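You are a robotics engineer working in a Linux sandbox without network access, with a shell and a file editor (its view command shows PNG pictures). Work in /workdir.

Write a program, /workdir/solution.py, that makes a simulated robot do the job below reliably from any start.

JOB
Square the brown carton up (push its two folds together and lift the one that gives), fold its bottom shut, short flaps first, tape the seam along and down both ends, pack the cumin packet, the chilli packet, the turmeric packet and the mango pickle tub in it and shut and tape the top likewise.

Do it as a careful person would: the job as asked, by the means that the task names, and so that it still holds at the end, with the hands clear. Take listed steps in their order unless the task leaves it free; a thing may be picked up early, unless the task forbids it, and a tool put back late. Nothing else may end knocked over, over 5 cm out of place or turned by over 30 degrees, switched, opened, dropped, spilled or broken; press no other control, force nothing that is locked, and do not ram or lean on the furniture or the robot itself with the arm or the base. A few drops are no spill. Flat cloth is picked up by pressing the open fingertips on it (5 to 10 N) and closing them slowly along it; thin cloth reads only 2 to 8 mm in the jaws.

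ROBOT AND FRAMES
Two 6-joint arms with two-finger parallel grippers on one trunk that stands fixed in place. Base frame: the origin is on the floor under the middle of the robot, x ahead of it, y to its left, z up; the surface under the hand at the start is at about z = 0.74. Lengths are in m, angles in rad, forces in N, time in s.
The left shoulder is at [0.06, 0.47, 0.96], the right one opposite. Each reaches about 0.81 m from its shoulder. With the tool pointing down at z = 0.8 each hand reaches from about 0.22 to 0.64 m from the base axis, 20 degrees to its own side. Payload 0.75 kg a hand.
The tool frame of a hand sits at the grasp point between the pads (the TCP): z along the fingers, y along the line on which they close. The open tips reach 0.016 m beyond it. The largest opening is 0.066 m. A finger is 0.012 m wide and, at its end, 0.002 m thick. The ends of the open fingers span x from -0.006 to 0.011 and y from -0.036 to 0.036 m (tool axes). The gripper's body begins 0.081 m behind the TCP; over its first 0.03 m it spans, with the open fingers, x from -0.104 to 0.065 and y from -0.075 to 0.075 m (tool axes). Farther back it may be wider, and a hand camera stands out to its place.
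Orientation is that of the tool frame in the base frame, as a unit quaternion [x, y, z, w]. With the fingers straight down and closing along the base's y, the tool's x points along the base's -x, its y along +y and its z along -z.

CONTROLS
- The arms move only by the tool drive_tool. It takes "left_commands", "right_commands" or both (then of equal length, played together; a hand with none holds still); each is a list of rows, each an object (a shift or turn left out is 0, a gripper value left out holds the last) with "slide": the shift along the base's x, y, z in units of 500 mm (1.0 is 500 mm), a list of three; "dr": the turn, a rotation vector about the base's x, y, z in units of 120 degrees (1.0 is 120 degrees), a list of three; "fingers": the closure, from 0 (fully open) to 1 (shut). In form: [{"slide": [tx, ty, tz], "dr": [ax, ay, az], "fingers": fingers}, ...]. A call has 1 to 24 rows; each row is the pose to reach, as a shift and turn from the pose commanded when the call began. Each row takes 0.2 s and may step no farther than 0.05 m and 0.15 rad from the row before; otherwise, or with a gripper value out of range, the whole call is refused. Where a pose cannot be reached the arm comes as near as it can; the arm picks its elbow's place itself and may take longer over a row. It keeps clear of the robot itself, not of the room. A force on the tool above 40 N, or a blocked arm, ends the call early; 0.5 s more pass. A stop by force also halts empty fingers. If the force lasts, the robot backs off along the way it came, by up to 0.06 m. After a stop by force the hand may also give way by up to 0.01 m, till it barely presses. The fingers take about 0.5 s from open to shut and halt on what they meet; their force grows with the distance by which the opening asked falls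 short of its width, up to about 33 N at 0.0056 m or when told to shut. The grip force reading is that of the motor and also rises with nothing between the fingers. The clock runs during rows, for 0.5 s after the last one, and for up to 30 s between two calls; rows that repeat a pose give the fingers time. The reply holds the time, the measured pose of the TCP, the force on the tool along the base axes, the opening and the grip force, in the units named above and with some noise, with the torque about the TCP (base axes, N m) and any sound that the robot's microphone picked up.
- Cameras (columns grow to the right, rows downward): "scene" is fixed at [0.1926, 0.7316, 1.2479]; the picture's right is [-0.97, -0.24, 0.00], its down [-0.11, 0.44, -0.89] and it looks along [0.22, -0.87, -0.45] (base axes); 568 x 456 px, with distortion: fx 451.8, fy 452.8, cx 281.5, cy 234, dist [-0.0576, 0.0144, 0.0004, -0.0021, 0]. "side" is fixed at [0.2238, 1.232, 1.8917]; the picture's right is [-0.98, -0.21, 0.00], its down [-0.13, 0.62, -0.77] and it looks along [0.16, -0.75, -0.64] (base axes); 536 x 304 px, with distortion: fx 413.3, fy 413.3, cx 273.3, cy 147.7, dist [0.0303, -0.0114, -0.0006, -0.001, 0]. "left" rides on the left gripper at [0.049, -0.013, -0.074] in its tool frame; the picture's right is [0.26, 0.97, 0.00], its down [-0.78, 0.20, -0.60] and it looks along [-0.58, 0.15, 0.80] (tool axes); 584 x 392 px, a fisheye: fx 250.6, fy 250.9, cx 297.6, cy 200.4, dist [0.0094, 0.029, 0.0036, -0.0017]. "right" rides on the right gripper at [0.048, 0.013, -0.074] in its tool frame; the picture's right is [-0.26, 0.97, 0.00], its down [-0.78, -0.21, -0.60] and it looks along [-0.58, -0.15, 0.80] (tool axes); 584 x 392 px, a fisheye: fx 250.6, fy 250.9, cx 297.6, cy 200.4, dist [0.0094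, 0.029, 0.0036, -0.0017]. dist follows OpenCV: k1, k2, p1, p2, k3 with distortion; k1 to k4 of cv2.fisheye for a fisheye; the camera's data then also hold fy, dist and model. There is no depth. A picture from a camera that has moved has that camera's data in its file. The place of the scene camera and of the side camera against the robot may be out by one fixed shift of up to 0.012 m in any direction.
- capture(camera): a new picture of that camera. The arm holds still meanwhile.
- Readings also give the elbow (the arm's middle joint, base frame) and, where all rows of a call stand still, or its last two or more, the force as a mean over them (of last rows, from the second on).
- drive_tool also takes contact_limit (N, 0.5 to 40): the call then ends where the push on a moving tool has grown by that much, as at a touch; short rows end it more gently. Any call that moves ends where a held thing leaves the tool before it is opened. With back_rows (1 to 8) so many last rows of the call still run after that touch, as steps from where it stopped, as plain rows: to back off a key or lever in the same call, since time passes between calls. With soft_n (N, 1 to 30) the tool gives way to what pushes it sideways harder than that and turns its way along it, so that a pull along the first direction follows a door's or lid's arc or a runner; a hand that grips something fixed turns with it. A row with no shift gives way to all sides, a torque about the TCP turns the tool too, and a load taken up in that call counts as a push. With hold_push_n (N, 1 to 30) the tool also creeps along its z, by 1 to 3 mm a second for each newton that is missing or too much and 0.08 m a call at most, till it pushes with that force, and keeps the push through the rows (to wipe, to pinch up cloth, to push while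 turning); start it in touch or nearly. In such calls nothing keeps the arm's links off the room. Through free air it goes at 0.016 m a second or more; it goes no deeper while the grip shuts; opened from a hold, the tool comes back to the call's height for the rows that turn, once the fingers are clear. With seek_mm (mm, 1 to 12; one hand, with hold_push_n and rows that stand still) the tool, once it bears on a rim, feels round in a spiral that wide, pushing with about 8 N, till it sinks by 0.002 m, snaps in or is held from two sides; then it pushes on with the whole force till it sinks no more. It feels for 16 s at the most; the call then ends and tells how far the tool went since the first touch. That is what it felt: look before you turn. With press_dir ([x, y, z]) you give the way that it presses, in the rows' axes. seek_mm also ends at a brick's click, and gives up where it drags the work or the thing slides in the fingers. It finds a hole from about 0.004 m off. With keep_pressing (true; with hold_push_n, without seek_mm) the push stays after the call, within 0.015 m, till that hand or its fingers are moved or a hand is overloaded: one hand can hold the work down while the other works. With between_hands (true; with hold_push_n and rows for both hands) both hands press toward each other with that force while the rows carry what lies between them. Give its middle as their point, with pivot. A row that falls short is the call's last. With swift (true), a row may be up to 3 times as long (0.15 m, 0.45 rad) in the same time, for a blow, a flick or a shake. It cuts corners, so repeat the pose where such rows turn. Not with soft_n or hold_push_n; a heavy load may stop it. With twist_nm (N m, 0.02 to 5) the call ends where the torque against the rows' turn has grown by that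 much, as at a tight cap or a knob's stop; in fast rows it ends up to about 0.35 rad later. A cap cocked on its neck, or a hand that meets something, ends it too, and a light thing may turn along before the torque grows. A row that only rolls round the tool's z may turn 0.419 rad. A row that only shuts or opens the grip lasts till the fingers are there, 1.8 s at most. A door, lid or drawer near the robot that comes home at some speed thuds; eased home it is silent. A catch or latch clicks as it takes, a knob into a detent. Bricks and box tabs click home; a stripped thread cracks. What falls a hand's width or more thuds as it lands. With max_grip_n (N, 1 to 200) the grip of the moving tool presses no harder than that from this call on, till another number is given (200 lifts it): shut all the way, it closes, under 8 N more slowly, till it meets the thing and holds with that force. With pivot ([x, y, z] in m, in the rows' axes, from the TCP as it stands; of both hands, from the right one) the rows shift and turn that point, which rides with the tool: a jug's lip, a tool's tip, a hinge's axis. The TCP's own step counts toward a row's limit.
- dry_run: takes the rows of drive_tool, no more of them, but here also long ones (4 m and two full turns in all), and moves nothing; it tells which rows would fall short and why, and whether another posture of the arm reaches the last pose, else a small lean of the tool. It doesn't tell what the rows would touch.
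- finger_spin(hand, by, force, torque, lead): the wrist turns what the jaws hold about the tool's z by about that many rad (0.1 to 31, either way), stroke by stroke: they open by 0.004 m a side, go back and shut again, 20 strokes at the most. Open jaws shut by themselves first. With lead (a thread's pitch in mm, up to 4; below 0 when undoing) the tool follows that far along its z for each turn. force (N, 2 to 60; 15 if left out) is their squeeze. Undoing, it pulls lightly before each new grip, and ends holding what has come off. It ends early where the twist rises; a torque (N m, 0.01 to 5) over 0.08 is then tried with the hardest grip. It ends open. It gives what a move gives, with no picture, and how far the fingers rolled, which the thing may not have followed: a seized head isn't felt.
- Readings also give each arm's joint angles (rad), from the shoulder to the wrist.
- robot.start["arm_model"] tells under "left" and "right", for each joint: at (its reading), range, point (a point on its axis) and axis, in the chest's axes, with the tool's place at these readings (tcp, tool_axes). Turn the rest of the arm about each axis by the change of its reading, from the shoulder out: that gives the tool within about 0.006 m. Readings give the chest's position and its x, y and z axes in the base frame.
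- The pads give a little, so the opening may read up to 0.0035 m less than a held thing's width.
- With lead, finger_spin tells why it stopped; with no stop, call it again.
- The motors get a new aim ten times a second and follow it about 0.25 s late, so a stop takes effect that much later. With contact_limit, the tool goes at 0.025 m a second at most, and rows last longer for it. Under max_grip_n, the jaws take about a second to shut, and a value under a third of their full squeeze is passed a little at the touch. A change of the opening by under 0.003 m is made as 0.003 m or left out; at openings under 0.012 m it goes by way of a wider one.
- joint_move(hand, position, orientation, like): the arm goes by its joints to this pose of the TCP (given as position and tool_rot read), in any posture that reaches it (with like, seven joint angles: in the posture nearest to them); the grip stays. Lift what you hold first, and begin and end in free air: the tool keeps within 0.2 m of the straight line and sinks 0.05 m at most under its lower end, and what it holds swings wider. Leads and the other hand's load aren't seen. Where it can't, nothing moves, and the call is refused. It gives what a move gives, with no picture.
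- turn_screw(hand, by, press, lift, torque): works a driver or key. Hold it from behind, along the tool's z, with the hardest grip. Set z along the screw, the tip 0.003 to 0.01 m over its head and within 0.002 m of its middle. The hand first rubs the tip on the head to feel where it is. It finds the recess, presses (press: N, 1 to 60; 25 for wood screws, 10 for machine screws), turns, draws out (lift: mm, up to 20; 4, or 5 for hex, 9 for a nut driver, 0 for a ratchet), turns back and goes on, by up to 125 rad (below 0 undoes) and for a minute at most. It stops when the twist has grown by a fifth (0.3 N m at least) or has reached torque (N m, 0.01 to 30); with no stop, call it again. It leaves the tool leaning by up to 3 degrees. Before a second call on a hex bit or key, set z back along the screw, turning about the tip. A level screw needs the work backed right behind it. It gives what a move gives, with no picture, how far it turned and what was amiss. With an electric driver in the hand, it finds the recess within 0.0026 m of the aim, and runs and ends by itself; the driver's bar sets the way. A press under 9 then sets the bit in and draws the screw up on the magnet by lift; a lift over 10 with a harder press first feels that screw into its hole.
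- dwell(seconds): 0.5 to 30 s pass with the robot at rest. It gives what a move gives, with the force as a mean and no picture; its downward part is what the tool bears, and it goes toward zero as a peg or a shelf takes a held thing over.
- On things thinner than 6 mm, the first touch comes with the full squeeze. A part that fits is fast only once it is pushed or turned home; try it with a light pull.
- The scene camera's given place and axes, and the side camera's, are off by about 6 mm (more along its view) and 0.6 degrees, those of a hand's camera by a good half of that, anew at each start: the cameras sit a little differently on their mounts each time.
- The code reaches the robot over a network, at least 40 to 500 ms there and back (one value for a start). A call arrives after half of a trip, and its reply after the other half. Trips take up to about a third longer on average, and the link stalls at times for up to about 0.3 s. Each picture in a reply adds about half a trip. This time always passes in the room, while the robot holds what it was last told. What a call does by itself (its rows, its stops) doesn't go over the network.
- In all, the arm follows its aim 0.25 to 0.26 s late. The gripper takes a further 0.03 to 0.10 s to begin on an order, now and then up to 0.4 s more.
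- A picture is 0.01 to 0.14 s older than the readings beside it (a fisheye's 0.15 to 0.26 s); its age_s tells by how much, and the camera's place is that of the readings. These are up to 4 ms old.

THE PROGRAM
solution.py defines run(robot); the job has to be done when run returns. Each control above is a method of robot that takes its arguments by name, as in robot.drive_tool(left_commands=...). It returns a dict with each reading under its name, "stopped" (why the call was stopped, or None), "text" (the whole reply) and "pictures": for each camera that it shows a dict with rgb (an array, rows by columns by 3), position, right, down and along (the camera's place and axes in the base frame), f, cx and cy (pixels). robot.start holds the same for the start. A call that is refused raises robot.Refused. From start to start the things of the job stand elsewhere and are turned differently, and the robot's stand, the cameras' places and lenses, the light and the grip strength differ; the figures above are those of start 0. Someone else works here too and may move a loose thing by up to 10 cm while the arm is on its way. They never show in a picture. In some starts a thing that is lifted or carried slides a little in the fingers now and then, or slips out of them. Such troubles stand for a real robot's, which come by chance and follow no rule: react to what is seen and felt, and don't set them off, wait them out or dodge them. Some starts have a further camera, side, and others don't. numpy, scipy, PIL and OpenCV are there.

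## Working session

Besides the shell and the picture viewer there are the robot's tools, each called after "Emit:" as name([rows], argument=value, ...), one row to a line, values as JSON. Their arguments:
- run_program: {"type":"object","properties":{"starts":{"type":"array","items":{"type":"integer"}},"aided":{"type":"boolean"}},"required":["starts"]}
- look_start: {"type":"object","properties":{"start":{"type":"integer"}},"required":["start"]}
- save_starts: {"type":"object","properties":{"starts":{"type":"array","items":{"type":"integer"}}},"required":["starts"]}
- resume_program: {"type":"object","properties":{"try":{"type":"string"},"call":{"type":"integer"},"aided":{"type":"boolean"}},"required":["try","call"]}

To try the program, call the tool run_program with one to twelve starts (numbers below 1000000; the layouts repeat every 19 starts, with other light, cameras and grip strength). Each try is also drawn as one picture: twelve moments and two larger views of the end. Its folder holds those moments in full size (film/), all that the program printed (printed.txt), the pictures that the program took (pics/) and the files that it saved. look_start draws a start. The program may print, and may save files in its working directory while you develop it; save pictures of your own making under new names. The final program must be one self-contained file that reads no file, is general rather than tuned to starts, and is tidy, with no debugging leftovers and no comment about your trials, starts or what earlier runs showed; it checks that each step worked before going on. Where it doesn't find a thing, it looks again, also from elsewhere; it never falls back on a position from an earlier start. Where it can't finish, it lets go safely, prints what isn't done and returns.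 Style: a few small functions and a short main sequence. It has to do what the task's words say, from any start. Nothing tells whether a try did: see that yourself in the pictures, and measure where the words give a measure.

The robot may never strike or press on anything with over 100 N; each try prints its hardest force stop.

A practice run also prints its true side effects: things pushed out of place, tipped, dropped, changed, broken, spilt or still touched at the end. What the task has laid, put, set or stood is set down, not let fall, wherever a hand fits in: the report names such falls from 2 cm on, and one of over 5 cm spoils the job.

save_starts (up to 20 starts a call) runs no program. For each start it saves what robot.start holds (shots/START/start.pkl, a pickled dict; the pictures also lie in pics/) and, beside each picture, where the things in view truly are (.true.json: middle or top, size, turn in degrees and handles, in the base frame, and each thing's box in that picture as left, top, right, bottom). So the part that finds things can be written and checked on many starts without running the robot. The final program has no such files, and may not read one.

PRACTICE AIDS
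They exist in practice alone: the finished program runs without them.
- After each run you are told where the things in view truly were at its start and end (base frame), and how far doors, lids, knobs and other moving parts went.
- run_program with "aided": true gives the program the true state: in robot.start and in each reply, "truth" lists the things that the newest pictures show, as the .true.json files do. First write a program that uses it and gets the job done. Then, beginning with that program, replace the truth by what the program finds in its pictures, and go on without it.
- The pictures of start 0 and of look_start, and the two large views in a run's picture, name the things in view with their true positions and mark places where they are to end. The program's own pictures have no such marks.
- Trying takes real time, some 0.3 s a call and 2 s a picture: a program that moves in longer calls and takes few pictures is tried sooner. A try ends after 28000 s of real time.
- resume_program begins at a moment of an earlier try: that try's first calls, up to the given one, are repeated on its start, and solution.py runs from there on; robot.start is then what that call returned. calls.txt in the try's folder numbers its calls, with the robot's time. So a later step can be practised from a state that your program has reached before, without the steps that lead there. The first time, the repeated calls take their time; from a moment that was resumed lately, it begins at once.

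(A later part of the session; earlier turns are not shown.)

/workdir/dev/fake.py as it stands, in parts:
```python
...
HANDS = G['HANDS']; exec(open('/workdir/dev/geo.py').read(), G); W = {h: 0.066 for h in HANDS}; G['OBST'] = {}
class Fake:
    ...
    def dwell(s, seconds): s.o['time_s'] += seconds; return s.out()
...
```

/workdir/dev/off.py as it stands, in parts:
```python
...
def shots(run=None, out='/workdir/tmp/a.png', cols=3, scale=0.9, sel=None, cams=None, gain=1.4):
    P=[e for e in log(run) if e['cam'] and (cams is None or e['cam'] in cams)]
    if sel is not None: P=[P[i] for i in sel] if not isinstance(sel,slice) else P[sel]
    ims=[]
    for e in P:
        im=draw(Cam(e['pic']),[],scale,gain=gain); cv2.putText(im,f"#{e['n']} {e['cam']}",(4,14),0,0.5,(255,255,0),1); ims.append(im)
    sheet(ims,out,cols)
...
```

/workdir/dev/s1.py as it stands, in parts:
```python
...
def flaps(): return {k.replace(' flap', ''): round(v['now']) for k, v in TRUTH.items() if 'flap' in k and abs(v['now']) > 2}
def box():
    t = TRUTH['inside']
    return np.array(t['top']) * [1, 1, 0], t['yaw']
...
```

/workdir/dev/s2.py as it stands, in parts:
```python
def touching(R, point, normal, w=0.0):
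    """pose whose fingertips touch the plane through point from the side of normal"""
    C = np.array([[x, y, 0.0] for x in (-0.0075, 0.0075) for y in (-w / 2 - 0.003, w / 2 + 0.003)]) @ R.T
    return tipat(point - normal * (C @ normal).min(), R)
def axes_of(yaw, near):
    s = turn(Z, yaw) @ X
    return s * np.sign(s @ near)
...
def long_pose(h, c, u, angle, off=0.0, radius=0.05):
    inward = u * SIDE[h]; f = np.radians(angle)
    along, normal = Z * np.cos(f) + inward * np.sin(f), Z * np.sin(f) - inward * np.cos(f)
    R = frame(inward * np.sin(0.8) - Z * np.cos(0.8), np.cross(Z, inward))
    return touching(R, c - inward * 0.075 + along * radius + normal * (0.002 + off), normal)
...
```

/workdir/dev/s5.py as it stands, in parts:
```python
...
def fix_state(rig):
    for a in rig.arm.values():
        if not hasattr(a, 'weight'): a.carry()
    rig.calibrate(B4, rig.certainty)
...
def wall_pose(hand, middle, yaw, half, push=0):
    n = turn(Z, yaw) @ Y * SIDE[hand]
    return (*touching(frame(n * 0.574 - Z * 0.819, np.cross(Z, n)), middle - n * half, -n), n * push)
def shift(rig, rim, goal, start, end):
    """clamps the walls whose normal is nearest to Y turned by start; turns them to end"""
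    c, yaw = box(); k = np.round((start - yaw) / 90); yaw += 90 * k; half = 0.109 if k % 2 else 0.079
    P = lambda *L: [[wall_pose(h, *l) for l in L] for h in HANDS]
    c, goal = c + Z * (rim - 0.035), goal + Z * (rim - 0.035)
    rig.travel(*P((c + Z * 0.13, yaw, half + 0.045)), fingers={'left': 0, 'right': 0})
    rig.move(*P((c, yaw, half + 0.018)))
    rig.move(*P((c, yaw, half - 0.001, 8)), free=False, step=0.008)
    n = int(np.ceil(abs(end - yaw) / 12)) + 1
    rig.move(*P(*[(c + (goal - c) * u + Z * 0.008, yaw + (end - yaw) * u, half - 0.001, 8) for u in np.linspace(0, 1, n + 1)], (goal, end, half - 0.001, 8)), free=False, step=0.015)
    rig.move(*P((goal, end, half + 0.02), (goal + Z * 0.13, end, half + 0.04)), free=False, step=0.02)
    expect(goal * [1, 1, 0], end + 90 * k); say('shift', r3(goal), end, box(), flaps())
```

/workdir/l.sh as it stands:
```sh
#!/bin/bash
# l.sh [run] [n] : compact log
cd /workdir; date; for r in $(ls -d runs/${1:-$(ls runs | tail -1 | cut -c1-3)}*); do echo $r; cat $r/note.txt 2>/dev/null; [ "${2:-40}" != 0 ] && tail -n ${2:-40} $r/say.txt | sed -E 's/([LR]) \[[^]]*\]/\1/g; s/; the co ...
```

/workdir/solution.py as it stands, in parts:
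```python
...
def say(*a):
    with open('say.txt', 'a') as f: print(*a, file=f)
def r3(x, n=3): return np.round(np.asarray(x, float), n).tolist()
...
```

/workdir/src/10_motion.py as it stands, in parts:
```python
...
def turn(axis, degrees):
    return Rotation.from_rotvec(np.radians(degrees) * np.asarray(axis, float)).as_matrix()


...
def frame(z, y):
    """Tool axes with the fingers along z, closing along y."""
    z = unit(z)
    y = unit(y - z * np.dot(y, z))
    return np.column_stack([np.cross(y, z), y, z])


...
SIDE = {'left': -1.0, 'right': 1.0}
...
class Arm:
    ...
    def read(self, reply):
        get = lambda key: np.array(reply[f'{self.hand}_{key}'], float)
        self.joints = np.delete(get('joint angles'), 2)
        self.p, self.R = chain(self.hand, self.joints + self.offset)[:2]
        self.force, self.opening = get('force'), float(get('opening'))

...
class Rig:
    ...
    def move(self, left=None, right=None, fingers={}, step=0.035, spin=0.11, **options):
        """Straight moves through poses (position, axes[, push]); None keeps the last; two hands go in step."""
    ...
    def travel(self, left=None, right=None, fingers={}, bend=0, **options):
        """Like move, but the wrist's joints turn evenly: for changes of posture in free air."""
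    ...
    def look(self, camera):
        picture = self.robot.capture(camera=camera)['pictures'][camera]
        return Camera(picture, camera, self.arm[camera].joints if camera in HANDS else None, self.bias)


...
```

```bash
cd /workdir; ./l.sh "" 40 | cut -c1-200; rm -f tmp/a.png; python3 -c "exec(open('dev/off.py').read()); shots(scale=1.1,cols=2)"
```

```text
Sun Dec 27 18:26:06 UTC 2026
runs/042_start4
#51 78s L e[-3,-1,2] 1d F[6,-2,-7] o66 R e[-2,2,-2] 0d F[6,5,-7] o66 C [0.261, 0.087, 0.866] -97 90 lw=96.7  
#52 83s L e[1,1,2] 1d F[1,1,-4] o66 R e[1,-3,3] 0d F[7,7,-1] o66 C [0.261, 0.087, 0.866] -97 90 lw=96.7  
#53 84s L e[0,-2,-2] 0d F[-6,4,-0] o66 R e[2,-0,-3] 0d F[-4,-7,-2] o66 C [0.261, 0.087, 0.866] -97 90 lw=96.7  
#54 87s L e[1,1,2] 1d F[2,0,8] o66 R e[6,3,13] 2d F[2,-1,8] o66 C [0.263, 0.093, 0.866] -96 90 lbf=92.3 lw=91.3 rbf=70.2  
{'left bottom': 92, 'right bottom': 70, 'front top': 2, 'front bottom': 2} (array([0.339, 0.084, 0.   ]), -96.0)
#55 89s L e[-0,0,1] 1d F[-6,4,2] o66 R e[2,4,11] 2d F[-4,-8,7] o66 C [0.263, 0.096, 0.866] -96 90 fbf=12.1 lbf=93.7 rbf=73.3  
{'left bottom': 94, 'right bottom': 73, 'front bottom': 12} (array([0.34 , 0.087, 0.   ]), -96.0)
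#56 90s L e[-2,-3,5] 1d F[-9,5,6] o52 R e[2,6,14] 2d F[1,2,9] o52 C [0.274, 0.097, 0.866] -97 90 fbf=15.3 ftf=-4.0 rbf=70.7  
{'left bottom': 89, 'right bottom': 71, 'front top': -4, 'front bottom': 15} (array([0.351, 0.088, 0.   ]), -97.0)
#57 91s L e[-8,-8,11] 10d F[-9,7,10] o45 R e[-3,9,18] 8d F[5,3,8] o43 C [0.275, 0.095, 0.867] -95 90 fbf=17.2 rbf=71.3  
{'left bottom': 88, 'right bottom': 71, 'front bottom': 17} (array([0.352, 0.088, 0.   ]), -95.0)
#60 95s L e[-6,-4,6] 2d F[4,-8,2] o52 R e[-1,4,12] 1d F[6,8,3] o51 C [0.276, 0.095, 0.866] -96 90 fbf=15.3 rbf=71.1  
{'left bottom': 90, 'right bottom': 71, 'back top': 3, 'front bottom': 15} (array([0.352, 0.088, 0.   ]), -96.0)
#61 97s L e[-1,0,-0] 0d F[7,-4,-2] o50 R e[-1,1,2] 0d F[5,8,-0] o51 C [0.307, 0.131, 0.866] -85 90 fbf=4.3 lbf=62.1 rbf=44.6  
{'left bottom': 62, 'right bottom': 45, 'front bottom': 4} (array([0.384, 0.137, 0.   ]), -85.0)
#62 101s L e[-1,0,2] 0d F[0,-2,-5] o66 R e[-1,2,1] 0d F[-11,-9,-5] o66 C [0.307, 0.131, 0.866] -85 90 fbf=4.3 lbf=62.1 rbf=44.6  
#63 103s L e[2,0,-4] 0d F[2,1,3] o66 R e[1,1,2] 0d F[2,1,3] o66 C [0.307, 0.131, 0.866] -85 90 fbf=4.3 lbf=62.1 rbf=44.6  
#64 104s L e[-1,-2,-1] 0d F[-6,9,-2] o66 R e[-10,6,-2] 1d F[-10,-19,0] o66 C [0.307, 0.134, 0.866] -84 90 fbf=4.1 lbf=59.5 rbf=44.2  
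#65 109s L e[2,4,1] 1d F[-3,5,5] o66 R e[-8,4,-4] 1d F[-2,-10,1] o66 C [0.307, 0.01, 0.866] -47 90 fbf=4.1 lbf=59.3 rbf=44.2  
#66 112s L e[-1,1,4] 0d F[-0,1,-5] o66 R e[-1,-2,-0] 1d F[-18,-10,-6] o66 C [0.306, 0.012, 0.866] -47 90 fbf=4.1 lbf=59.3 rbf=44.2  
shift [0.33, 0.02, 0.881] 45 (array([0.362, 0.064, 0.   ]), -47.0) {'left bottom': 59, 'right bottom': 44, 'front bottom': 4}
#67 117s L e[-1,-0,2] 0d F[-16,6,-5] o66 R e[0,-1,-1] 0d F[4,10,2] o66 C [0.306, 0.012, 0.866] -47 90 fbf=4.1 lbf=59.3 rbf=44.2  
#68 118s L e[2,2,1] 0d F[2,1,2] o66 R e[-2,-1,1] 0d F[-0,1,4] o66 C [0.306, 0.012, 0.866] -47 90 fbf=4.1 lbf=59.3 rbf=44.2  
#69 120s L e[-6,-5,-3] 1d F[20,-3,-3] o66 R e[0,-2,-4] 1d F[-12,-16,1] o66 C [0.303, 0.008, 0.866] -48 90 fbf=4.1 lbf=59.2 rbf=44.1  
#70 124s L e[-6,-2,-0] 1d F[2,5,4] o66 R e[-2,4,-3] 1d F[1,-5,5] o66 C [0.327, -0.116, 0.866] 0 90 fbf=4.1 lbf=59.1 rbf=44.0  
#71 126s L e[-1,-2,2] 1d F[0,-2,-4] o66 R e[1,1,-2] 1d F[0,0,-6] o66 C [0.327, -0.116, 0.866] 0 90 fbf=4.1 lbf=59.1 rbf=44.0  
shift [0.325, -0.04, 0.881] 0 (array([ 0.328, -0.039,  0.   ]), 0.0) {'left bottom': 59, 'right bottom': 44, 'front bottom': 4}
```

View /workdir/tmp/a.png

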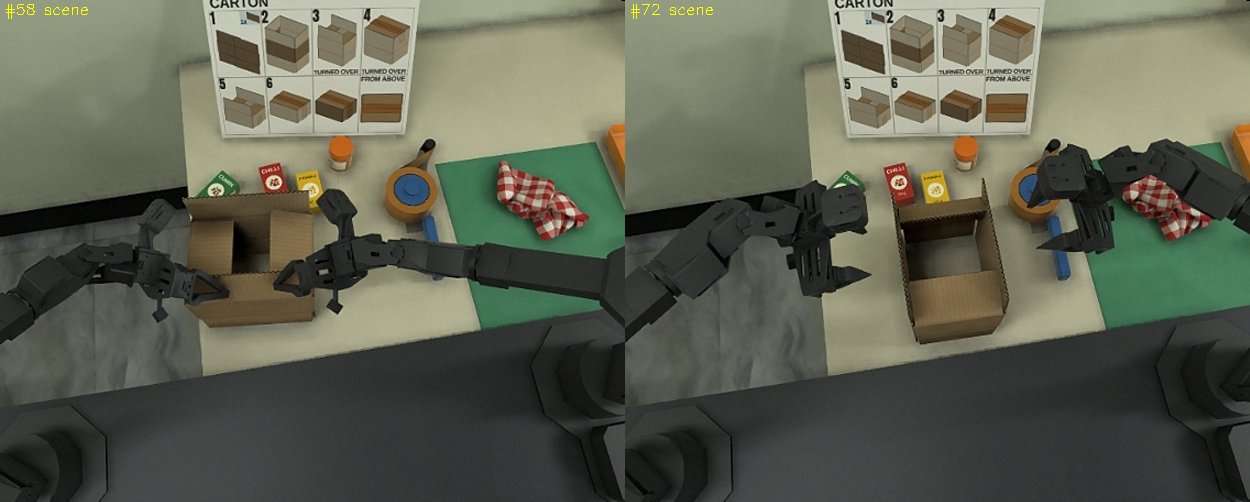

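View /workdir/runs/042_start4/film.png

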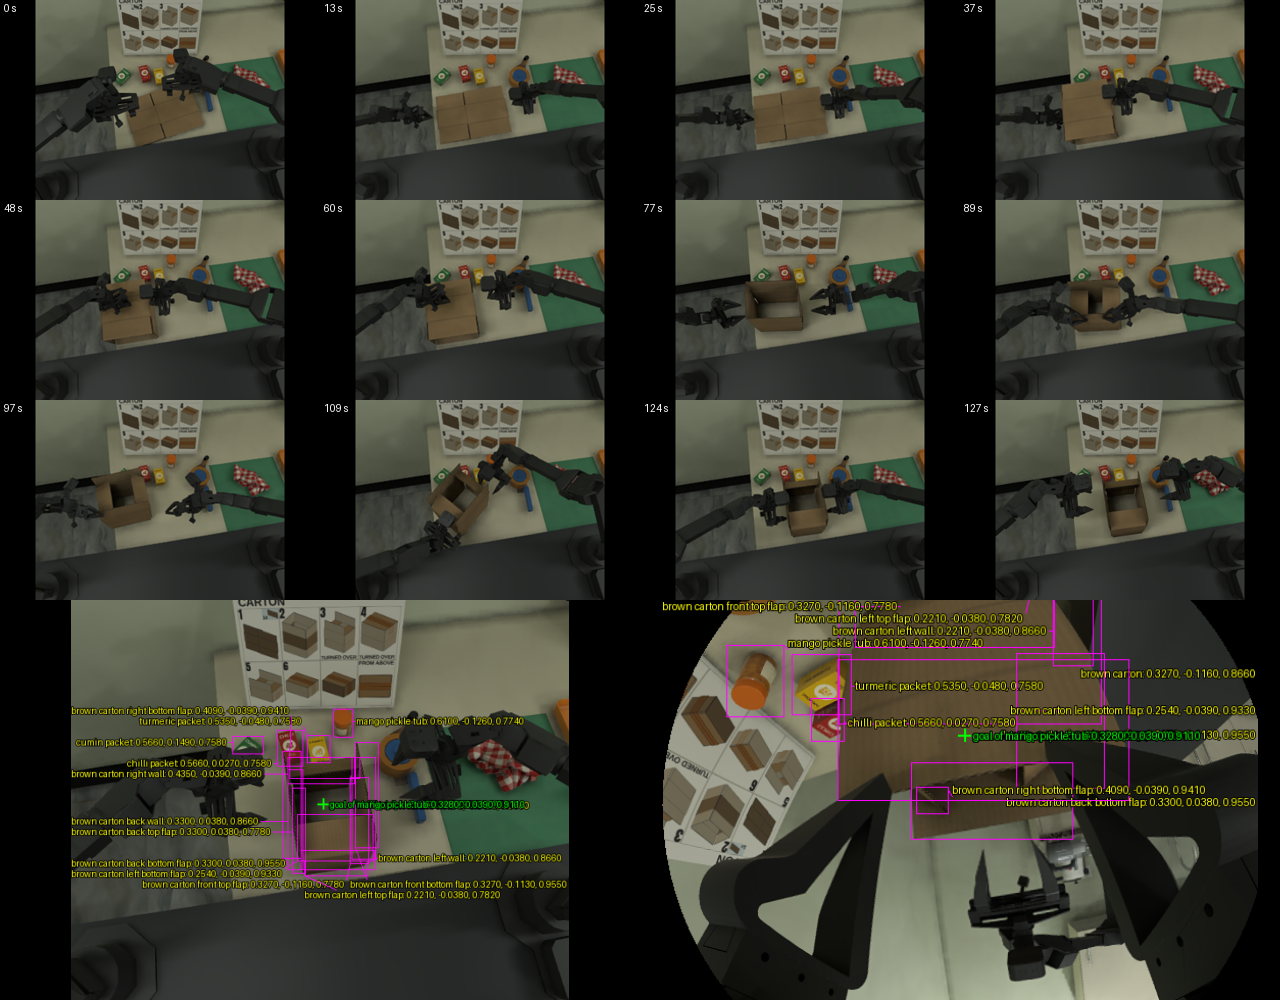

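```bash
cd /workdir; grep "^#6[3-6]\|^#5[3-7]" runs/042_start4/say.txt | cut -c1-250
```

```text
#53 84s L [0.293,0.204,0.982] e[0,-2,-2] 0d F[-6,4,-0] o66 R [0.263,-0.036,0.982] e[2,-0,-3] 0d F[-4,-7,-2] o66 C [0.261, 0.087, 0.866] -97 90 lw=96.7  
#54 87s L [0.285,0.146,0.945] e[1,1,2] 1d F[2,0,8] o66 R [0.27,0.022,0.945] e[6,3,13] 2d F[2,-1,8] o66 C [0.263, 0.093, 0.866] -96 90 lbf=92.3 lw=91.3 rbf=70.2  
#55 89s L [0.293,0.143,0.947] e[-0,0,1] 1d F[-6,4,2] o66 R [0.278,0.024,0.947] e[2,4,11] 2d F[-4,-8,7] o66 C [0.263, 0.096, 0.866] -96 90 fbf=12.1 lbf=93.7 rbf=73.3  
#56 90s L [0.3,0.145,0.943] e[-2,-3,5] 1d F[-9,5,6] o52 R [0.285,0.02,0.943] e[2,6,14] 2d F[1,2,9] o52 C [0.274, 0.097, 0.866] -97 90 fbf=15.3 ftf=-4.0 rbf=70.7  
#57 91s L [0.306,0.148,0.937] e[-8,-8,11] 10d F[-9,7,10] o45 R [0.29,0.015,0.937] e[-3,9,18] 8d F[5,3,8] o43 C [0.275, 0.095, 0.867] -95 90 fbf=17.2 rbf=71.3  
#63 103s L [0.372,0.277,0.896] e[2,0,-4] 0d F[2,1,3] o66 R [0.396,-0.003,0.896] e[1,1,2] 0d F[2,1,3] o66 C [0.307, 0.131, 0.866] -85 90 fbf=4.3 lbf=62.1 rbf=44.6  
#64 104s L [0.373,0.258,0.896] e[-1,-2,-1] 0d F[-6,9,-2] o66 R [0.395,0.016,0.896] e[-10,6,-2] 1d F[-10,-19,0] o66 C [0.307, 0.134, 0.866] -84 90 fbf=4.1 lbf=59.5 rbf=44.2  
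#65 109s L [0.244,0.106,0.896] e[2,4,1] 1d F[-3,5,5] o66 R [0.416,-0.066,0.896] e[-8,4,-4] 1d F[-2,-10,1] o66 C [0.307, 0.01, 0.866] -47 90 fbf=4.1 lbf=59.3 rbf=44.2  
#66 112s L [0.215,0.135,1.026] e[-1,1,4] 0d F[-0,1,-5] o66 R [0.445,-0.095,1.026] e[-1,-2,-0] 1d F[-18,-10,-6] o66 C [0.306, 0.012, 0.866] -47 90 fbf=4.1 lbf=59.3 rbf=44.2  
```

```bash
cd /workdir; cat > dev/e22.py <<'EOF'
def trial(rig):
    fix_state(rig); l, r = rig.arm['left'], rig.arm['right']; rim = 0.916; QUIET[0] = True
    rig.move([(l.p + [0, 0.02, 0.1], None)], [(r.p + [0, -0.02, 0.1], None)])
    c, yaw = box(); s = axes_of(yaw, Y); a = np.cross(s, Z)
    def pose(h, angle, off=0.0, radius=0.05):
        inward = s * SIDE[h]; f = np.radians(angle)
        along, normal = Z * np.cos(f) + inward * np.sin(f), Z * np.sin(f) - inward * np.cos(f)
        t = np.radians(np.interp(angle, [0, 45, 125], [42, 36, 22]))
        R = turn(s, -12) @ frame(inward * np.sin(t) - Z * np.cos(t), s)
        return touching(R, c + Z * (rim - 0.004) - inward * 0.107 + a * 0.02 + along * radius + normal * (0.002 + off), normal) + (-normal * 3 * (off == 0),)
    go = lambda L, **k: rig.move(*[[pose(h, *l) for l in L] for h in HANDS], **k)
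    rig.travel(*[[pose(h, 0, 0.04, 0.07)] for h in HANDS], fingers={'left': 1, 'right': 1})
    go([(0, 0.015)])
    first = 5
    for most, hold in ((100, 1), (100, 10), (100, 30), (125, 1), (125, 25)):
        go([(an,) for an in np.linspace(first, most, 8)], free=False, step=0.013); first = 50
        rig.robot.dwell(seconds=hold); held = flaps()
        go([(85,), (68, 0.004), (45, 0.006)], free=False, step=0.02); f0 = flaps()
        rig.robot.dwell(seconds=6)
        say(most, hold, held, f0, flaps(), TRUTH['left wall']['now'])
EOF
./mk.sh -r 022_start4 50 dev/h2.py dev/s1.py dev/s2.py dev/s3.py dev/s4.py dev/s5.py dev/e22.py; python3 dev/fake.py 022_start4 50
```

```text
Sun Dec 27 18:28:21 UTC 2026
end 198.4
```

Emit:
resume_program(try="022_start4", call=50, aided=true)

```text
start 4: the program ran to its end; ended at 206 s after 23 calls; force stops 0; side effects: none; picture: runs/043_start4/film.png
truly, at the start (base frame, m): brown carton middle [0.324, 0.039, 0.742], turned -80.0 degrees; cumin packet middle [0.566, 0.149, 0.758], turned -139.0 degrees; brown carton inside top [0.28, 0.032, 0.818], turned -80.0 degrees; chilli packet middle [0.566, 0.027, 0.758], turned -84.0 degrees; turmeric packet middle [0.535, -0.048, 0.758], turned -87.0 degrees; mango pickle tub middle [0.61, -0.126, 0.774], turned 177.0 degrees; brown carton back wall middle [0.349, -0.108, 0.751], turned to 178.0 degrees (shut 90.0, open 0.0); brown carton back bottom flap middle [0.261, -0.123, 0.751], turned to 0.0 degrees (shut 90.0, open 0.0); brown carton back top flap middle [0.437, -0.093, 0.751], turned to 0.0 degrees (shut 90.0, open 0.0); brown carton front bottom flap middle [0.236, 0.024, 0.742], turned to 0.0 degrees (shut 90.0, open 0.0); brown carton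 left wall middle [0.319, 0.069, 0.748], turned to 2.0 degrees (shut 90.0, open 0.0); brown carton left bottom flap middle [0.235, 0.055, 0.748], turned to 0.0 degrees (shut 90.0, open 0.0); brown carton front top flap middle [0.411, 0.054, 0.742], turned to 0.0 degrees (shut 90.0, open 0.0); blue tape gun middle [0.453, -0.262, 0.769], turned -3.0 degrees; brown carton left top flap middle [0.402, 0.083, 0.748], turned to 0.0 degrees (shut 90.0, open 0.0)
truly, at the end (base frame, m): brown carton middle [0.26, 0.09, 0.866], turned -97.0 degrees; cumin packet middle [0.566, 0.149, 0.758], turned -139.0 degrees; brown carton inside top [0.336, 0.081, 0.911], turned -97.0 degrees; chilli packet middle [0.566, 0.027, 0.758], turned -84.0 degrees; turmeric packet middle [0.535, -0.048, 0.758], turned -87.0 degrees; mango pickle tub middle [0.61, -0.126, 0.774], turned 177.0 degrees; brown carton right bottom flap middle [0.329, 0.008, 0.924], turned to 74.4 degrees (shut 90.0, open 0.0); brown carton left bottom flap middle [0.343, 0.147, 0.921], turned to 78.1 degrees (shut 90.0, open 0.0); brown carton right wall middle [0.323, -0.028, 0.866], turned to 87.7 degrees (shut 90.0, open 0.0); brown carton left wall middle [0.349, 0.184, 0.866], turned to 87.7 degrees (shut 90.0, open 0.0); brown carton back bottom flap middle [0.412, 0.066, 0.955], turned to 0.0 degrees (shut 90.0, open 0.0); brown carton front bottom flap middle [0.26, 0.09, 0.955], turned to 0.2 degrees (shut 90.0, open 0.0); brown carton back wall middle [0.412, 0.066, 0.866], turned to 92.3 degrees (shut 90.0, open 0.0); brown carton right top flap middle [0.323, -0.028, 0.782], turned to -0.0 degrees (shut 90.0, open 0.0); brown carton left top flap middle [0.349, 0.184, 0.782], turned to -0.0 degrees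 (shut 90.0, open 0.0); brown carton back top flap middle [0.411, 0.066, 0.778], turned to 1.2 degrees (shut 90.0, open 0.0)
truly, parts that move: brown carton back wall turns from 90 (shut) to 0 (open) degrees: 178 at the start, 83.3 to 178 on the way, 92.3 at the end; brown carton back bottom flap turns from 90 (shut) to 0 (open) degrees: 0 at the start, 0 to 0 on the way, 0 at the end; brown carton back top flap turns from 90 (shut) to 0 (open) degrees: 0 at the start, -0.4 to 3.1 on the way, 1.2 at the end; brown carton front bottom flap turns from 90 (shut) to 0 (open) degrees: 0 at the start, 0 to 0.2 on the way, 0.2 at the end; brown carton left wall turns from 90 (shut) to 0 (open) degrees: 2 at the start, 2 to 96.7 on the way, 87.7 at the end; brown carton left bottom flap turns from 90 (shut) to 0 (open) degrees: 0 at the start, 0 to 129.6 on the way, 78.1 at the end; brown carton front top flap turns from 90 (shut) to 0 (open) degrees: 0 at the start, 0 to 1.5 on the way, 1.5 at the end; brown carton left top flap turns from 90 (shut) to 0 (open) degrees: 0 at the start, 0 to 0 on the way, -0 at the end
```

```bash
cd /workdir; ./l.sh "" 40 | cut -c1-260
```

```text
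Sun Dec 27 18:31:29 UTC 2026
runs/043_start4
100 1 {'left bottom': 97, 'right bottom': 97} {'left bottom': 52, 'right bottom': 52} {'left bottom': 52, 'right bottom': 52} 88.9
100 10 {'left bottom': 98, 'right bottom': 99, 'back top': 3} {'left bottom': 58, 'right bottom': 58} {'left bottom': 58, 'right bottom': 58} 88.7
100 30 {'left bottom': 98, 'right bottom': 99, 'back top': 3} {'left bottom': 58, 'right bottom': 59} {'left bottom': 58, 'right bottom': 59} 88.5
125 1 {'left bottom': 127, 'right bottom': 122, 'back top': 3} {'left bottom': 70, 'right bottom': 68} {'left bottom': 70, 'right bottom': 68} 88.2
125 25 {'left bottom': 130, 'right bottom': 124, 'back top': 2} {'left bottom': 78, 'right bottom': 74} {'left bottom': 78, 'right bottom': 74} 87.7
```

```bash
cd /workdir; python3 - <<'EOF'
s=open('dev/s5.py').read()
old=s[s.index("    rig.move(*P((c, yaw, half - 0.001, 8)), free"):s.index("    rig.move(*P((goal, end, half + 0.02)")]
new='''    rig.move(*P((c, yaw, half - 0.006, 8)), free=False, step=0.008)
    gap = (rig.arm['left'].p - rig.arm['left'].aim[0] - rig.arm['right'].p + rig.arm['right'].aim[0]) @ turn(Z, yaw) @ Y
    half += gap / 2 - 0.006; say('half', half)
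    n = int(np.ceil(abs(end - yaw) / 12)) + 1
    rig.move(*P(*[(c + (goal - c) * u + Z * 0.008, yaw + (end - yaw) * u, half, 12) for u in np.linspace(0, 1, n + 1)], (goal, end, half, 12)), free=False, step=0.015)
'''
s=s.replace(old,new)
open('dev/s5.py','w').write(s)
EOF
cat > dev/e23.py <<'EOF'
def trial(rig):
    l, r = rig.arm['left'], rig.arm['right']; rim = 0.916; BOTH[0] = True
    rig.move([(l.p + [0, 0.04, 0.06], None)], [(r.p + [0, -0.04, 0.06], None)])
    shift(rig, 0.916, np.array([0.33, 0.02, 0]), 0, 45)
    shift(rig, 0.916, np.array([0.325, -0.04, 0]), -45, 0)
    c, yaw = box(); u = np.cross(Z, axes_of(yaw, X)); c = c + Z * rim
    P = lambda *L: [[long_pose(h, c, u, *l) for l in L] for h in HANDS]
    rig.move(*P((0, 0.04, 0.09), (0, 0.02)), fingers={'left': 1, 'right': 1})
    for L in (((0, 0.004), (15,)), ((30,),), ((45,),), ((60,),), ((75,), (88,))):
        if rig.move(*P(*L), free=False, step=0.01): break
    rig.look('scene')
EOF
./mk.sh -r 043_start4 73 dev/h2.py dev/s1.py dev/s2.py dev/s3.py dev/s4.py dev/s5.py dev/e23.py; python3 dev/fake.py 043_start4 73; tail -2 runs/043_start4/calls.txt | cut -c1-100
```

```text
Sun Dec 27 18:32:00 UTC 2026
end 242.79999999999998
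72 199.0 s drive_tool
73 205.7 s dwell
```

Emit:
resume_program(try="043_start4", call=73, aided=true)

```text
start 4: the program ran to its end; ended at 242 s after 17 calls; force stops 1, the hardest at 40 N; side effects: parcel back bottom is still touched; parcel front bottom is still touched; picture: runs/044_start4/film.png
truly, at the start (base frame, m): brown carton middle [0.324, 0.039, 0.742], turned -80.0 degrees; cumin packet middle [0.566, 0.149, 0.758], turned -139.0 degrees; brown carton inside top [0.28, 0.032, 0.818], turned -80.0 degrees; chilli packet middle [0.566, 0.027, 0.758], turned -84.0 degrees; turmeric packet middle [0.535, -0.048, 0.758], turned -87.0 degrees; mango pickle tub middle [0.61, -0.126, 0.774], turned 177.0 degrees; brown carton back wall middle [0.349, -0.108, 0.751], turned to 178.0 degrees (shut 90.0, open 0.0); brown carton back bottom flap middle [0.261, -0.123, 0.751], turned to 0.0 degrees (shut 90.0, open 0.0); brown carton back top flap middle [0.437, -0.093, 0.751], turned to 0.0 degrees (shut 90.0, open 0.0); brown carton front bottom flap middle [0.236, 0.024, 0.742], turned to 0.0 degrees (shut 90.0, open 0.0); brown carton left wall middle [0.319, 0.069, 0.748], turned to 2.0 degrees (shut 90.0, open 0.0); brown carton left bottom flap middle [0.235, 0.055, 0.748], turned to 0.0 degrees (shut 90.0, open 0.0); brown carton front top flap middle [0.411, 0.054, 0.742], turned to 0.0 degrees (shut 90.0, open 0.0); blue tape gun middle [0.453, -0.262, 0.769], turned -3.0 degrees; brown carton left top flap middle [0.402, 0.083, 0.748], turned to 0.0 degrees (shut 90.0, open 0.0)
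truly, at the end (base frame, m): brown carton middle [0.311, -0.115, 0.866], turned 0.0 degrees; cumin packet middle [0.566, 0.149, 0.758], turned -139.0 degrees; brown carton inside top [0.311, -0.039, 0.911], turned 0.0 degrees; chilli packet middle [0.566, 0.027, 0.758], turned -84.0 degrees; turmeric packet middle [0.535, -0.048, 0.758], turned -87.0 degrees; mango pickle tub middle [0.61, -0.126, 0.774], turned 177.0 degrees; brown carton front bottom flap middle [0.311, -0.111, 0.955], turned to 6.0 degrees (shut 90.0, open 0.0); brown carton back bottom flap middle [0.312, 0.035, 0.955], turned to 5.0 degrees (shut 90.0, open 0.0); brown carton back wall middle [0.312, 0.038, 0.866], turned to 90.2 degrees (shut 90.0, open 0.0); brown carton right bottom flap middle [0.381, -0.039, 0.924], turned to 74.4 degrees (shut 90.0, open 0.0); brown carton right wall middle [0.418, -0.039, 0.866], turned to 89.8 degrees (shut 90.0, open 0.0); brown carton left bottom flap middle [0.242, -0.038, 0.921], turned to 78.0 degrees (shut 90.0, open 0.0); brown carton front top flap middle [0.311, -0.115, 0.778], turned to 0.3 degrees (shut 90.0, open 0.0); brown carton left wall middle [0.204, -0.038, 0.866], turned to 89.8 degrees (shut 90.0, open 0.0); brown carton right top flap middle [0.418, -0.039, 0.782], turned to -0.0 degrees (shut 90.0, open 0.0); brown carton left top flap middle [0.204, -0.038, 0.782], turned to -0.0 degrees (shut 90.0, open 0.0)
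truly, parts that move: brown carton back wall turns from 90 (shut) to 0 (open) degrees: 178 at the start, 83.3 to 178 on the way, 90.2 at the end; brown carton back bottom flap turns from 90 (shut) to 0 (open) degrees: 0 at the start, 0 to 9.8 on the way, 5 at the end; brown carton back top flap turns from 90 (shut) to 0 (open) degrees: 0 at the start, -0.4 to 3.1 on the way, 0.7 at the end; brown carton front bottom flap turns from 90 (shut) to 0 (open) degrees: 0 at the start, 0 to 11.6 on the way, 6 at the end; brown carton left wall turns from 90 (shut) to 0 (open) degrees: 2 at the start, 2 to 96.7 on the way, 89.8 at the end; brown carton left bottom flap turns from 90 (shut) to 0 (open) degrees: 0 at the start, 0 to 129.6 on the way, 78 at the end; brown carton front top flap turns from 90 (shut) to 0 (open) degrees: 0 at the start, 0 to 1.6 on the way, 0.3 at the end; brown carton left top flap turns from 90 (shut) to 0 (open) degrees: 0 at the start, 0 to 0 on the way, -0 at the end
```

```bash
cd /workdir; ./l.sh "" 40 | cut -c1-200
```

```text
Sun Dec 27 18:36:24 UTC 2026
runs/044_start4
#74 207s L e[1,-0,3] 1d F[1,0,-6] o0 R e[0,0,-1] 0d F[6,9,2] o0 C [0.26, 0.09, 0.866] -97 90 lbf=78.1 rbf=74.4  
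#75 210s L e[0,0,-2] 1d F[-7,1,-2] o66 R e[-1,0,-0] 0d F[6,9,2] o66 C [0.26, 0.09, 0.866] -97 90 lbf=78.1 rbf=74.4  
#76 212s L e[-2,3,-0] 0d F[2,0,3] o66 R e[1,-0,-0] 0d F[2,1,4] o66 C [0.26, 0.09, 0.866] -97 90 lbf=78.1 rbf=74.4  
#77 213s L e[2,-1,-0] 0d F[-6,15,0] o66 R e[-2,-3,-2] 0d F[-7,-21,1] o66 C [0.263, 0.09, 0.866] -95 90 lbf=78.1 rbf=74.3  
half 0.10451815051281536
#78 218s L e[4,2,-1] 0d F[-6,9,7] o66 R e[0,-1,-1] 2d F[11,-9,4] o66 C [0.253, -0.058, 0.866] -42 90 lbf=78.1 rbf=74.2  
#79 221s L e[2,-2,4] 1d F[1,-0,-6] o66 R e[-0,0,1] 1d F[-17,-9,-6] o66 C [0.258, -0.053, 0.866] -37 90 lbf=78.1 rbf=74.1  
shift [0.33, 0.02, 0.881] 45 (array([0.305, 0.008, 0.   ]), -37.0) {'right bottom': 74, 'left bottom': 78}
#80 225s L e[2,-2,0] 1d F[-11,6,-4] o66 R e[0,-1,3] 1d F[3,8,2] o66 C [0.258, -0.053, 0.866] -37 90 lbf=78.1 rbf=74.1  
#81 227s L e[-2,1,1] 0d F[1,-0,3] o66 R e[2,0,-2] 1d F[0,1,3] o66 C [0.258, -0.053, 0.866] -37 90 lbf=78.1 rbf=74.1  
#82 228s L e[-1,1,-3] 1d F[-2,14,2] o66 R e[-4,-2,-4] 1d F[-12,-18,-1] o66 C [0.261, -0.058, 0.866] -38 90 lbf=78.0 rbf=74.1  
half 0.07536043597131512
#83 232s L e[3,-0,-1] 0d F[2,11,5] o66 R e[-6,1,-3] 1d F[-1,-11,5] o66 C [0.311, -0.116, 0.866] 0 90 lbf=78.0 rbf=73.9  
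#84 235s L e[2,-1,2] 1d F[0,-1,-5] o66 R e[-3,2,2] 0d F[-0,1,-5] o66 C [0.311, -0.116, 0.866] 0 90 lbf=78.0 rbf=73.9  
shift [0.325, -0.04, 0.881] 0 (array([ 0.311, -0.039,  0.   ]), 0.0) {'right bottom': 74, 'left bottom': 78}
#85 236s L e[2,0,1] 0d F[2,1,4] o0 R e[-5,1,-1] 1d F[1,0,4] o0 C [0.311, -0.116, 0.866] 0 90 lbf=78.0 rbf=73.9  
#86 238s L e[7,4,-2] 1d F[-4,12,-0] o0 R e[8,-6,-2] 1d F[-6,-10,-0] o0 C [0.311, -0.116, 0.866] 0 90 bbf=8.0 fbf=8.7 lbf=78.0 rbf=74.2  
#87 239s L e[21,17,-4] 3d F[-6,26,1] o0 R e[21,-19,-4] 3d F[-8,-25,1] o0 C [0.311, -0.116, 0.866] 0 90 bbf=9.8 fbf=11.2 lbf=78.0 rbf=74.3  
#88 240s L e[39,33,-9] 5d F[-8,36,6] o0 R e[35,-32,-7] 5d F[-10,-36,5] o0 C [0.311, -0.115, 0.866] 0 90 bbf=9.8 fbf=11.6 lbf=78.0 rbf=74.6  
#89 241s L e[47,42,-8] 6d F[8,-4,-2] o0 R e[43,-43,-6] 6d F[6,2,-3] o0 C [0.311, -0.116, 0.866] 0 90 bbf=5.2 fbf=6.1 lbf=78.0 rbf=74.4 stopped in row 2 (left hand): the force on the tool passed its li
```

```bash
cd /workdir; cat > dev/e24.py <<'EOF'
def trial(rig):
    l, r = rig.arm['left'], rig.arm['right']; BOTH[0] = True
    P = lambda *L: [[wall_pose(h, *l) for l in L] for h in HANDS]
    c = np.array([0.336, 0.081, 0.881]); yaw = -7; half = 0.1045
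    def go(*L):
        rig.move(*P(*[(m, y, half, 12) for m, y in L]), free=False, step=0.015); t = TRUTH['inside']; say('   ', t['top'], t['yaw'], 'mid', r3(L[-1][0]), r3((l.p + r.p) / 2), TRUTH['left wall']['now'])
    go((c, yaw)); go((c + Z * 0.008, yaw)); go((c + Z * 0.02, yaw))
    go((c + [0, -0.02, 0.02], yaw)); go((c + [0, -0.02, 0.02], 5)); go((c + [0, -0.04, 0.02], 20)); rig.look('scene'); go((c + [0, -0.05, 0.02], 32)); go((c + [0, -0.06, 0.02], 45)); rig.look('left')
EOF
./mk.sh -r 044_start4 77 dev/h2.py dev/s1.py dev/s2.py dev/s3.py dev/s4.py dev/s5.py dev/e24.py
```

```text
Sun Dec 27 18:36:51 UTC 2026
```

Emit:
resume_program(try="044_start4", call=77, aided=true)

```text
start 4: the program ran to its end; ended at 224 s after 10 calls; force stops 0; side effects: parcel right is still touched; parcel left is still touched; picture: runs/045_start4/film.png
truly, at the start (base frame, m): brown carton middle [0.324, 0.039, 0.742], turned -80.0 degrees; cumin packet middle [0.566, 0.149, 0.758], turned -139.0 degrees; brown carton inside top [0.28, 0.032, 0.818], turned -80.0 degrees; chilli packet middle [0.566, 0.027, 0.758], turned -84.0 degrees; turmeric packet middle [0.535, -0.048, 0.758], turned -87.0 degrees; mango pickle tub middle [0.61, -0.126, 0.774], turned 177.0 degrees; brown carton back wall middle [0.349, -0.108, 0.751], turned to 178.0 degrees (shut 90.0, open 0.0); brown carton back bottom flap middle [0.261, -0.123, 0.751], turned to 0.0 degrees (shut 90.0, open 0.0); brown carton back top flap middle [0.437, -0.093, 0.751], turned to 0.0 degrees (shut 90.0, open 0.0); brown carton front bottom flap middle [0.236, 0.024, 0.742], turned to 0.0 degrees (shut 90.0, open 0.0); brown carton left wall middle [0.319, 0.069, 0.748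], turned to 2.0 degrees (shut 90.0, open 0.0); brown carton left bottom flap middle [0.235, 0.055, 0.748], turned to 0.0 degrees (shut 90.0, open 0.0); brown carton front top flap middle [0.411, 0.054, 0.742], turned to 0.0 degrees (shut 90.0, open 0.0); blue tape gun middle [0.453, -0.262, 0.769], turned -3.0 degrees; brown carton left top flap middle [0.402, 0.083, 0.748], turned to 0.0 degrees (shut 90.0, open 0.0)
truly, at the end (base frame, m): brown carton middle [0.293, -0.019, 0.866], turned -43.0 degrees; cumin packet middle [0.566, 0.149, 0.758], turned -139.0 degrees; brown carton inside top [0.345, 0.037, 0.911], turned -43.0 degrees; chilli packet middle [0.566, 0.027, 0.758], turned -84.0 degrees; turmeric packet middle [0.535, -0.048, 0.758], turned -87.0 degrees; mango pickle tub middle [0.61, -0.126, 0.774], turned 177.0 degrees; brown carton left wall middle [0.269, 0.108, 0.866], turned to 87.4 degrees (shut 90.0, open 0.0); brown carton left bottom flap middle [0.295, 0.081, 0.921], turned to 78.1 degrees (shut 90.0, open 0.0); brown carton right bottom flap middle [0.4, -0.011, 0.924], turned to 74.1 degrees (shut 90.0, open 0.0); brown carton right wall middle [0.426, -0.037, 0.866], turned to 87.4 degrees (shut 90.0, open 0.0); brown carton left top flap middle [0.269, 0.108, 0.782], turned to -0.0 degrees (shut 90.0, open 0.0); brown carton front bottom flap middle [0.293, -0.019, 0.955], turned to 0.1 degrees (shut 90.0, open 0.0); brown carton right top flap middle [0.426, -0.037, 0.782], turned to -0.0 degrees (shut 90.0, open 0.0); brown carton back bottom flap middle [0.402, 0.089, 0.955], turned to 0.0 degrees (shut 90.0, open 0.0); brown carton back wall middle [0.402, 0.089, 0.866], turned to 92.6 degrees (shut 90.0, open 0.0); brown carton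 front top flap middle [0.293, -0.019, 0.778], turned to 1.1 degrees (shut 90.0, open 0.0)
truly, parts that move: brown carton back wall turns from 90 (shut) to 0 (open) degrees: 178 at the start, 92.3 to 178 on the way, 92.6 at the end; brown carton back bottom flap turns from 90 (shut) to 0 (open) degrees: 0 at the start, 0 to 0 on the way, 0 at the end; brown carton back top flap turns from 90 (shut) to 0 (open) degrees: 0 at the start, 0 to 1.2 on the way, 1.2 at the end; brown carton front bottom flap turns from 90 (shut) to 0 (open) degrees: 0 at the start, 0 to 0.2 on the way, 0.1 at the end; brown carton left wall turns from 90 (shut) to 0 (open) degrees: 2 at the start, 2 to 87.7 on the way, 87.4 at the end; brown carton left bottom flap turns from 90 (shut) to 0 (open) degrees: 0 at the start, 0 to 78.1 on the way, 78.1 at the end; brown carton front top flap turns from 90 (shut) to 0 (open) degrees: 0 at the start, 0 to 1.6 on the way, 1.1 at the end; brown carton left top flap turns from 90 (shut) to 0 (open) degrees: 0 at the start, 0 to 0 on the way, -0 at the end
```

```bash
cd /workdir; ./l.sh "" 40 | cut -c1-170; rm -f tmp/a.png; python3 -c "exec(open('dev/off.py').read()); shots(scale=1.1,cols=2)"
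```

```text
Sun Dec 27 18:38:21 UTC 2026
runs/045_start4
#78 214s L e[1,-2,-1] 1d F[5,11,1] o66 R e[-2,-2,-4] 0d F[5,-5,-2] o66 C [0.263, 0.09, 0.866] -95 90 lbf=78.1 rbf=74.3  
    [0.34, 0.084, 0.911] -95.0 mid [0.336, 0.081, 0.881] [0.336, 0.079, 0.893] 87.4
#79 215s L e[2,-3,0] 1d F[0,12,-6] o66 R e[-3,-2,-3] 1d F[-3,-13,-8] o66 C [0.263, 0.09, 0.866] -95 90 lbf=78.1 rbf=74.3  
    [0.34, 0.083, 0.911] -95.0 mid [0.336, 0.081, 0.889] [0.335, 0.079, 0.902] 87.4
#80 216s L e[1,-2,0] 1d F[1,11,-7] o66 R e[-3,-1,-2] 0d F[-4,-14,-7] o66 C [0.263, 0.09, 0.866] -95 90 lbf=78.1 rbf=74.3  
    [0.34, 0.083, 0.911] -95.0 mid [0.336, 0.081, 0.901] [0.335, 0.079, 0.915] 87.4
#81 217s L e[2,0,-1] 1d F[-5,18,0] o66 R e[-3,0,-1] 0d F[6,-1,-2] o66 C [0.261, 0.072, 0.866] -95 90 lbf=78.1 rbf=74.3  
    [0.338, 0.065, 0.911] -95.0 mid [0.336, 0.061, 0.901] [0.335, 0.061, 0.915] 87.4
#82 218s L e[2,0,-0] 1d F[8,9,-2] o66 R e[-3,-0,-1] 1d F[-7,-20,0] o66 C [0.273, 0.057, 0.866] -83 90 lbf=78.1 rbf=74.2  
    [0.35, 0.067, 0.911] -83.0 mid [0.336, 0.061, 0.901] [0.336, 0.061, 0.915] 87.4
#83 220s L e[2,1,1] 0d F[4,7,-2] o66 R e[-2,0,-2] 1d F[-7,-20,-0] o66 C [0.264, 0.017, 0.866] -68 90 lbf=78.1 rbf=74.2  
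    [0.335, 0.046, 0.911] -68.0 mid [0.336, 0.041, 0.901] [0.336, 0.042, 0.915] 87.4
#85 222s L e[-1,0,1] 0d F[-11,19,-1] o66 R e[-2,0,-0] 1d F[-5,-18,-0] o66 C [0.272, -0.006, 0.866] -56 90 lbf=78.1 rbf=74.1  
    [0.335, 0.037, 0.911] -56.0 mid [0.336, 0.031, 0.901] [0.334, 0.031, 0.916] 87.4
#86 224s L e[1,1,-3] 0d F[-11,20,-0] o66 R e[-1,0,-1] 1d F[-5,-19,-1] o66 C [0.293, -0.019, 0.866] -43 90 lbf=78.1 rbf=74.1  
    [0.345, 0.037, 0.911] -43.0 mid [0.336, 0.021, 0.901] [0.336, 0.022, 0.914] 87.4
```

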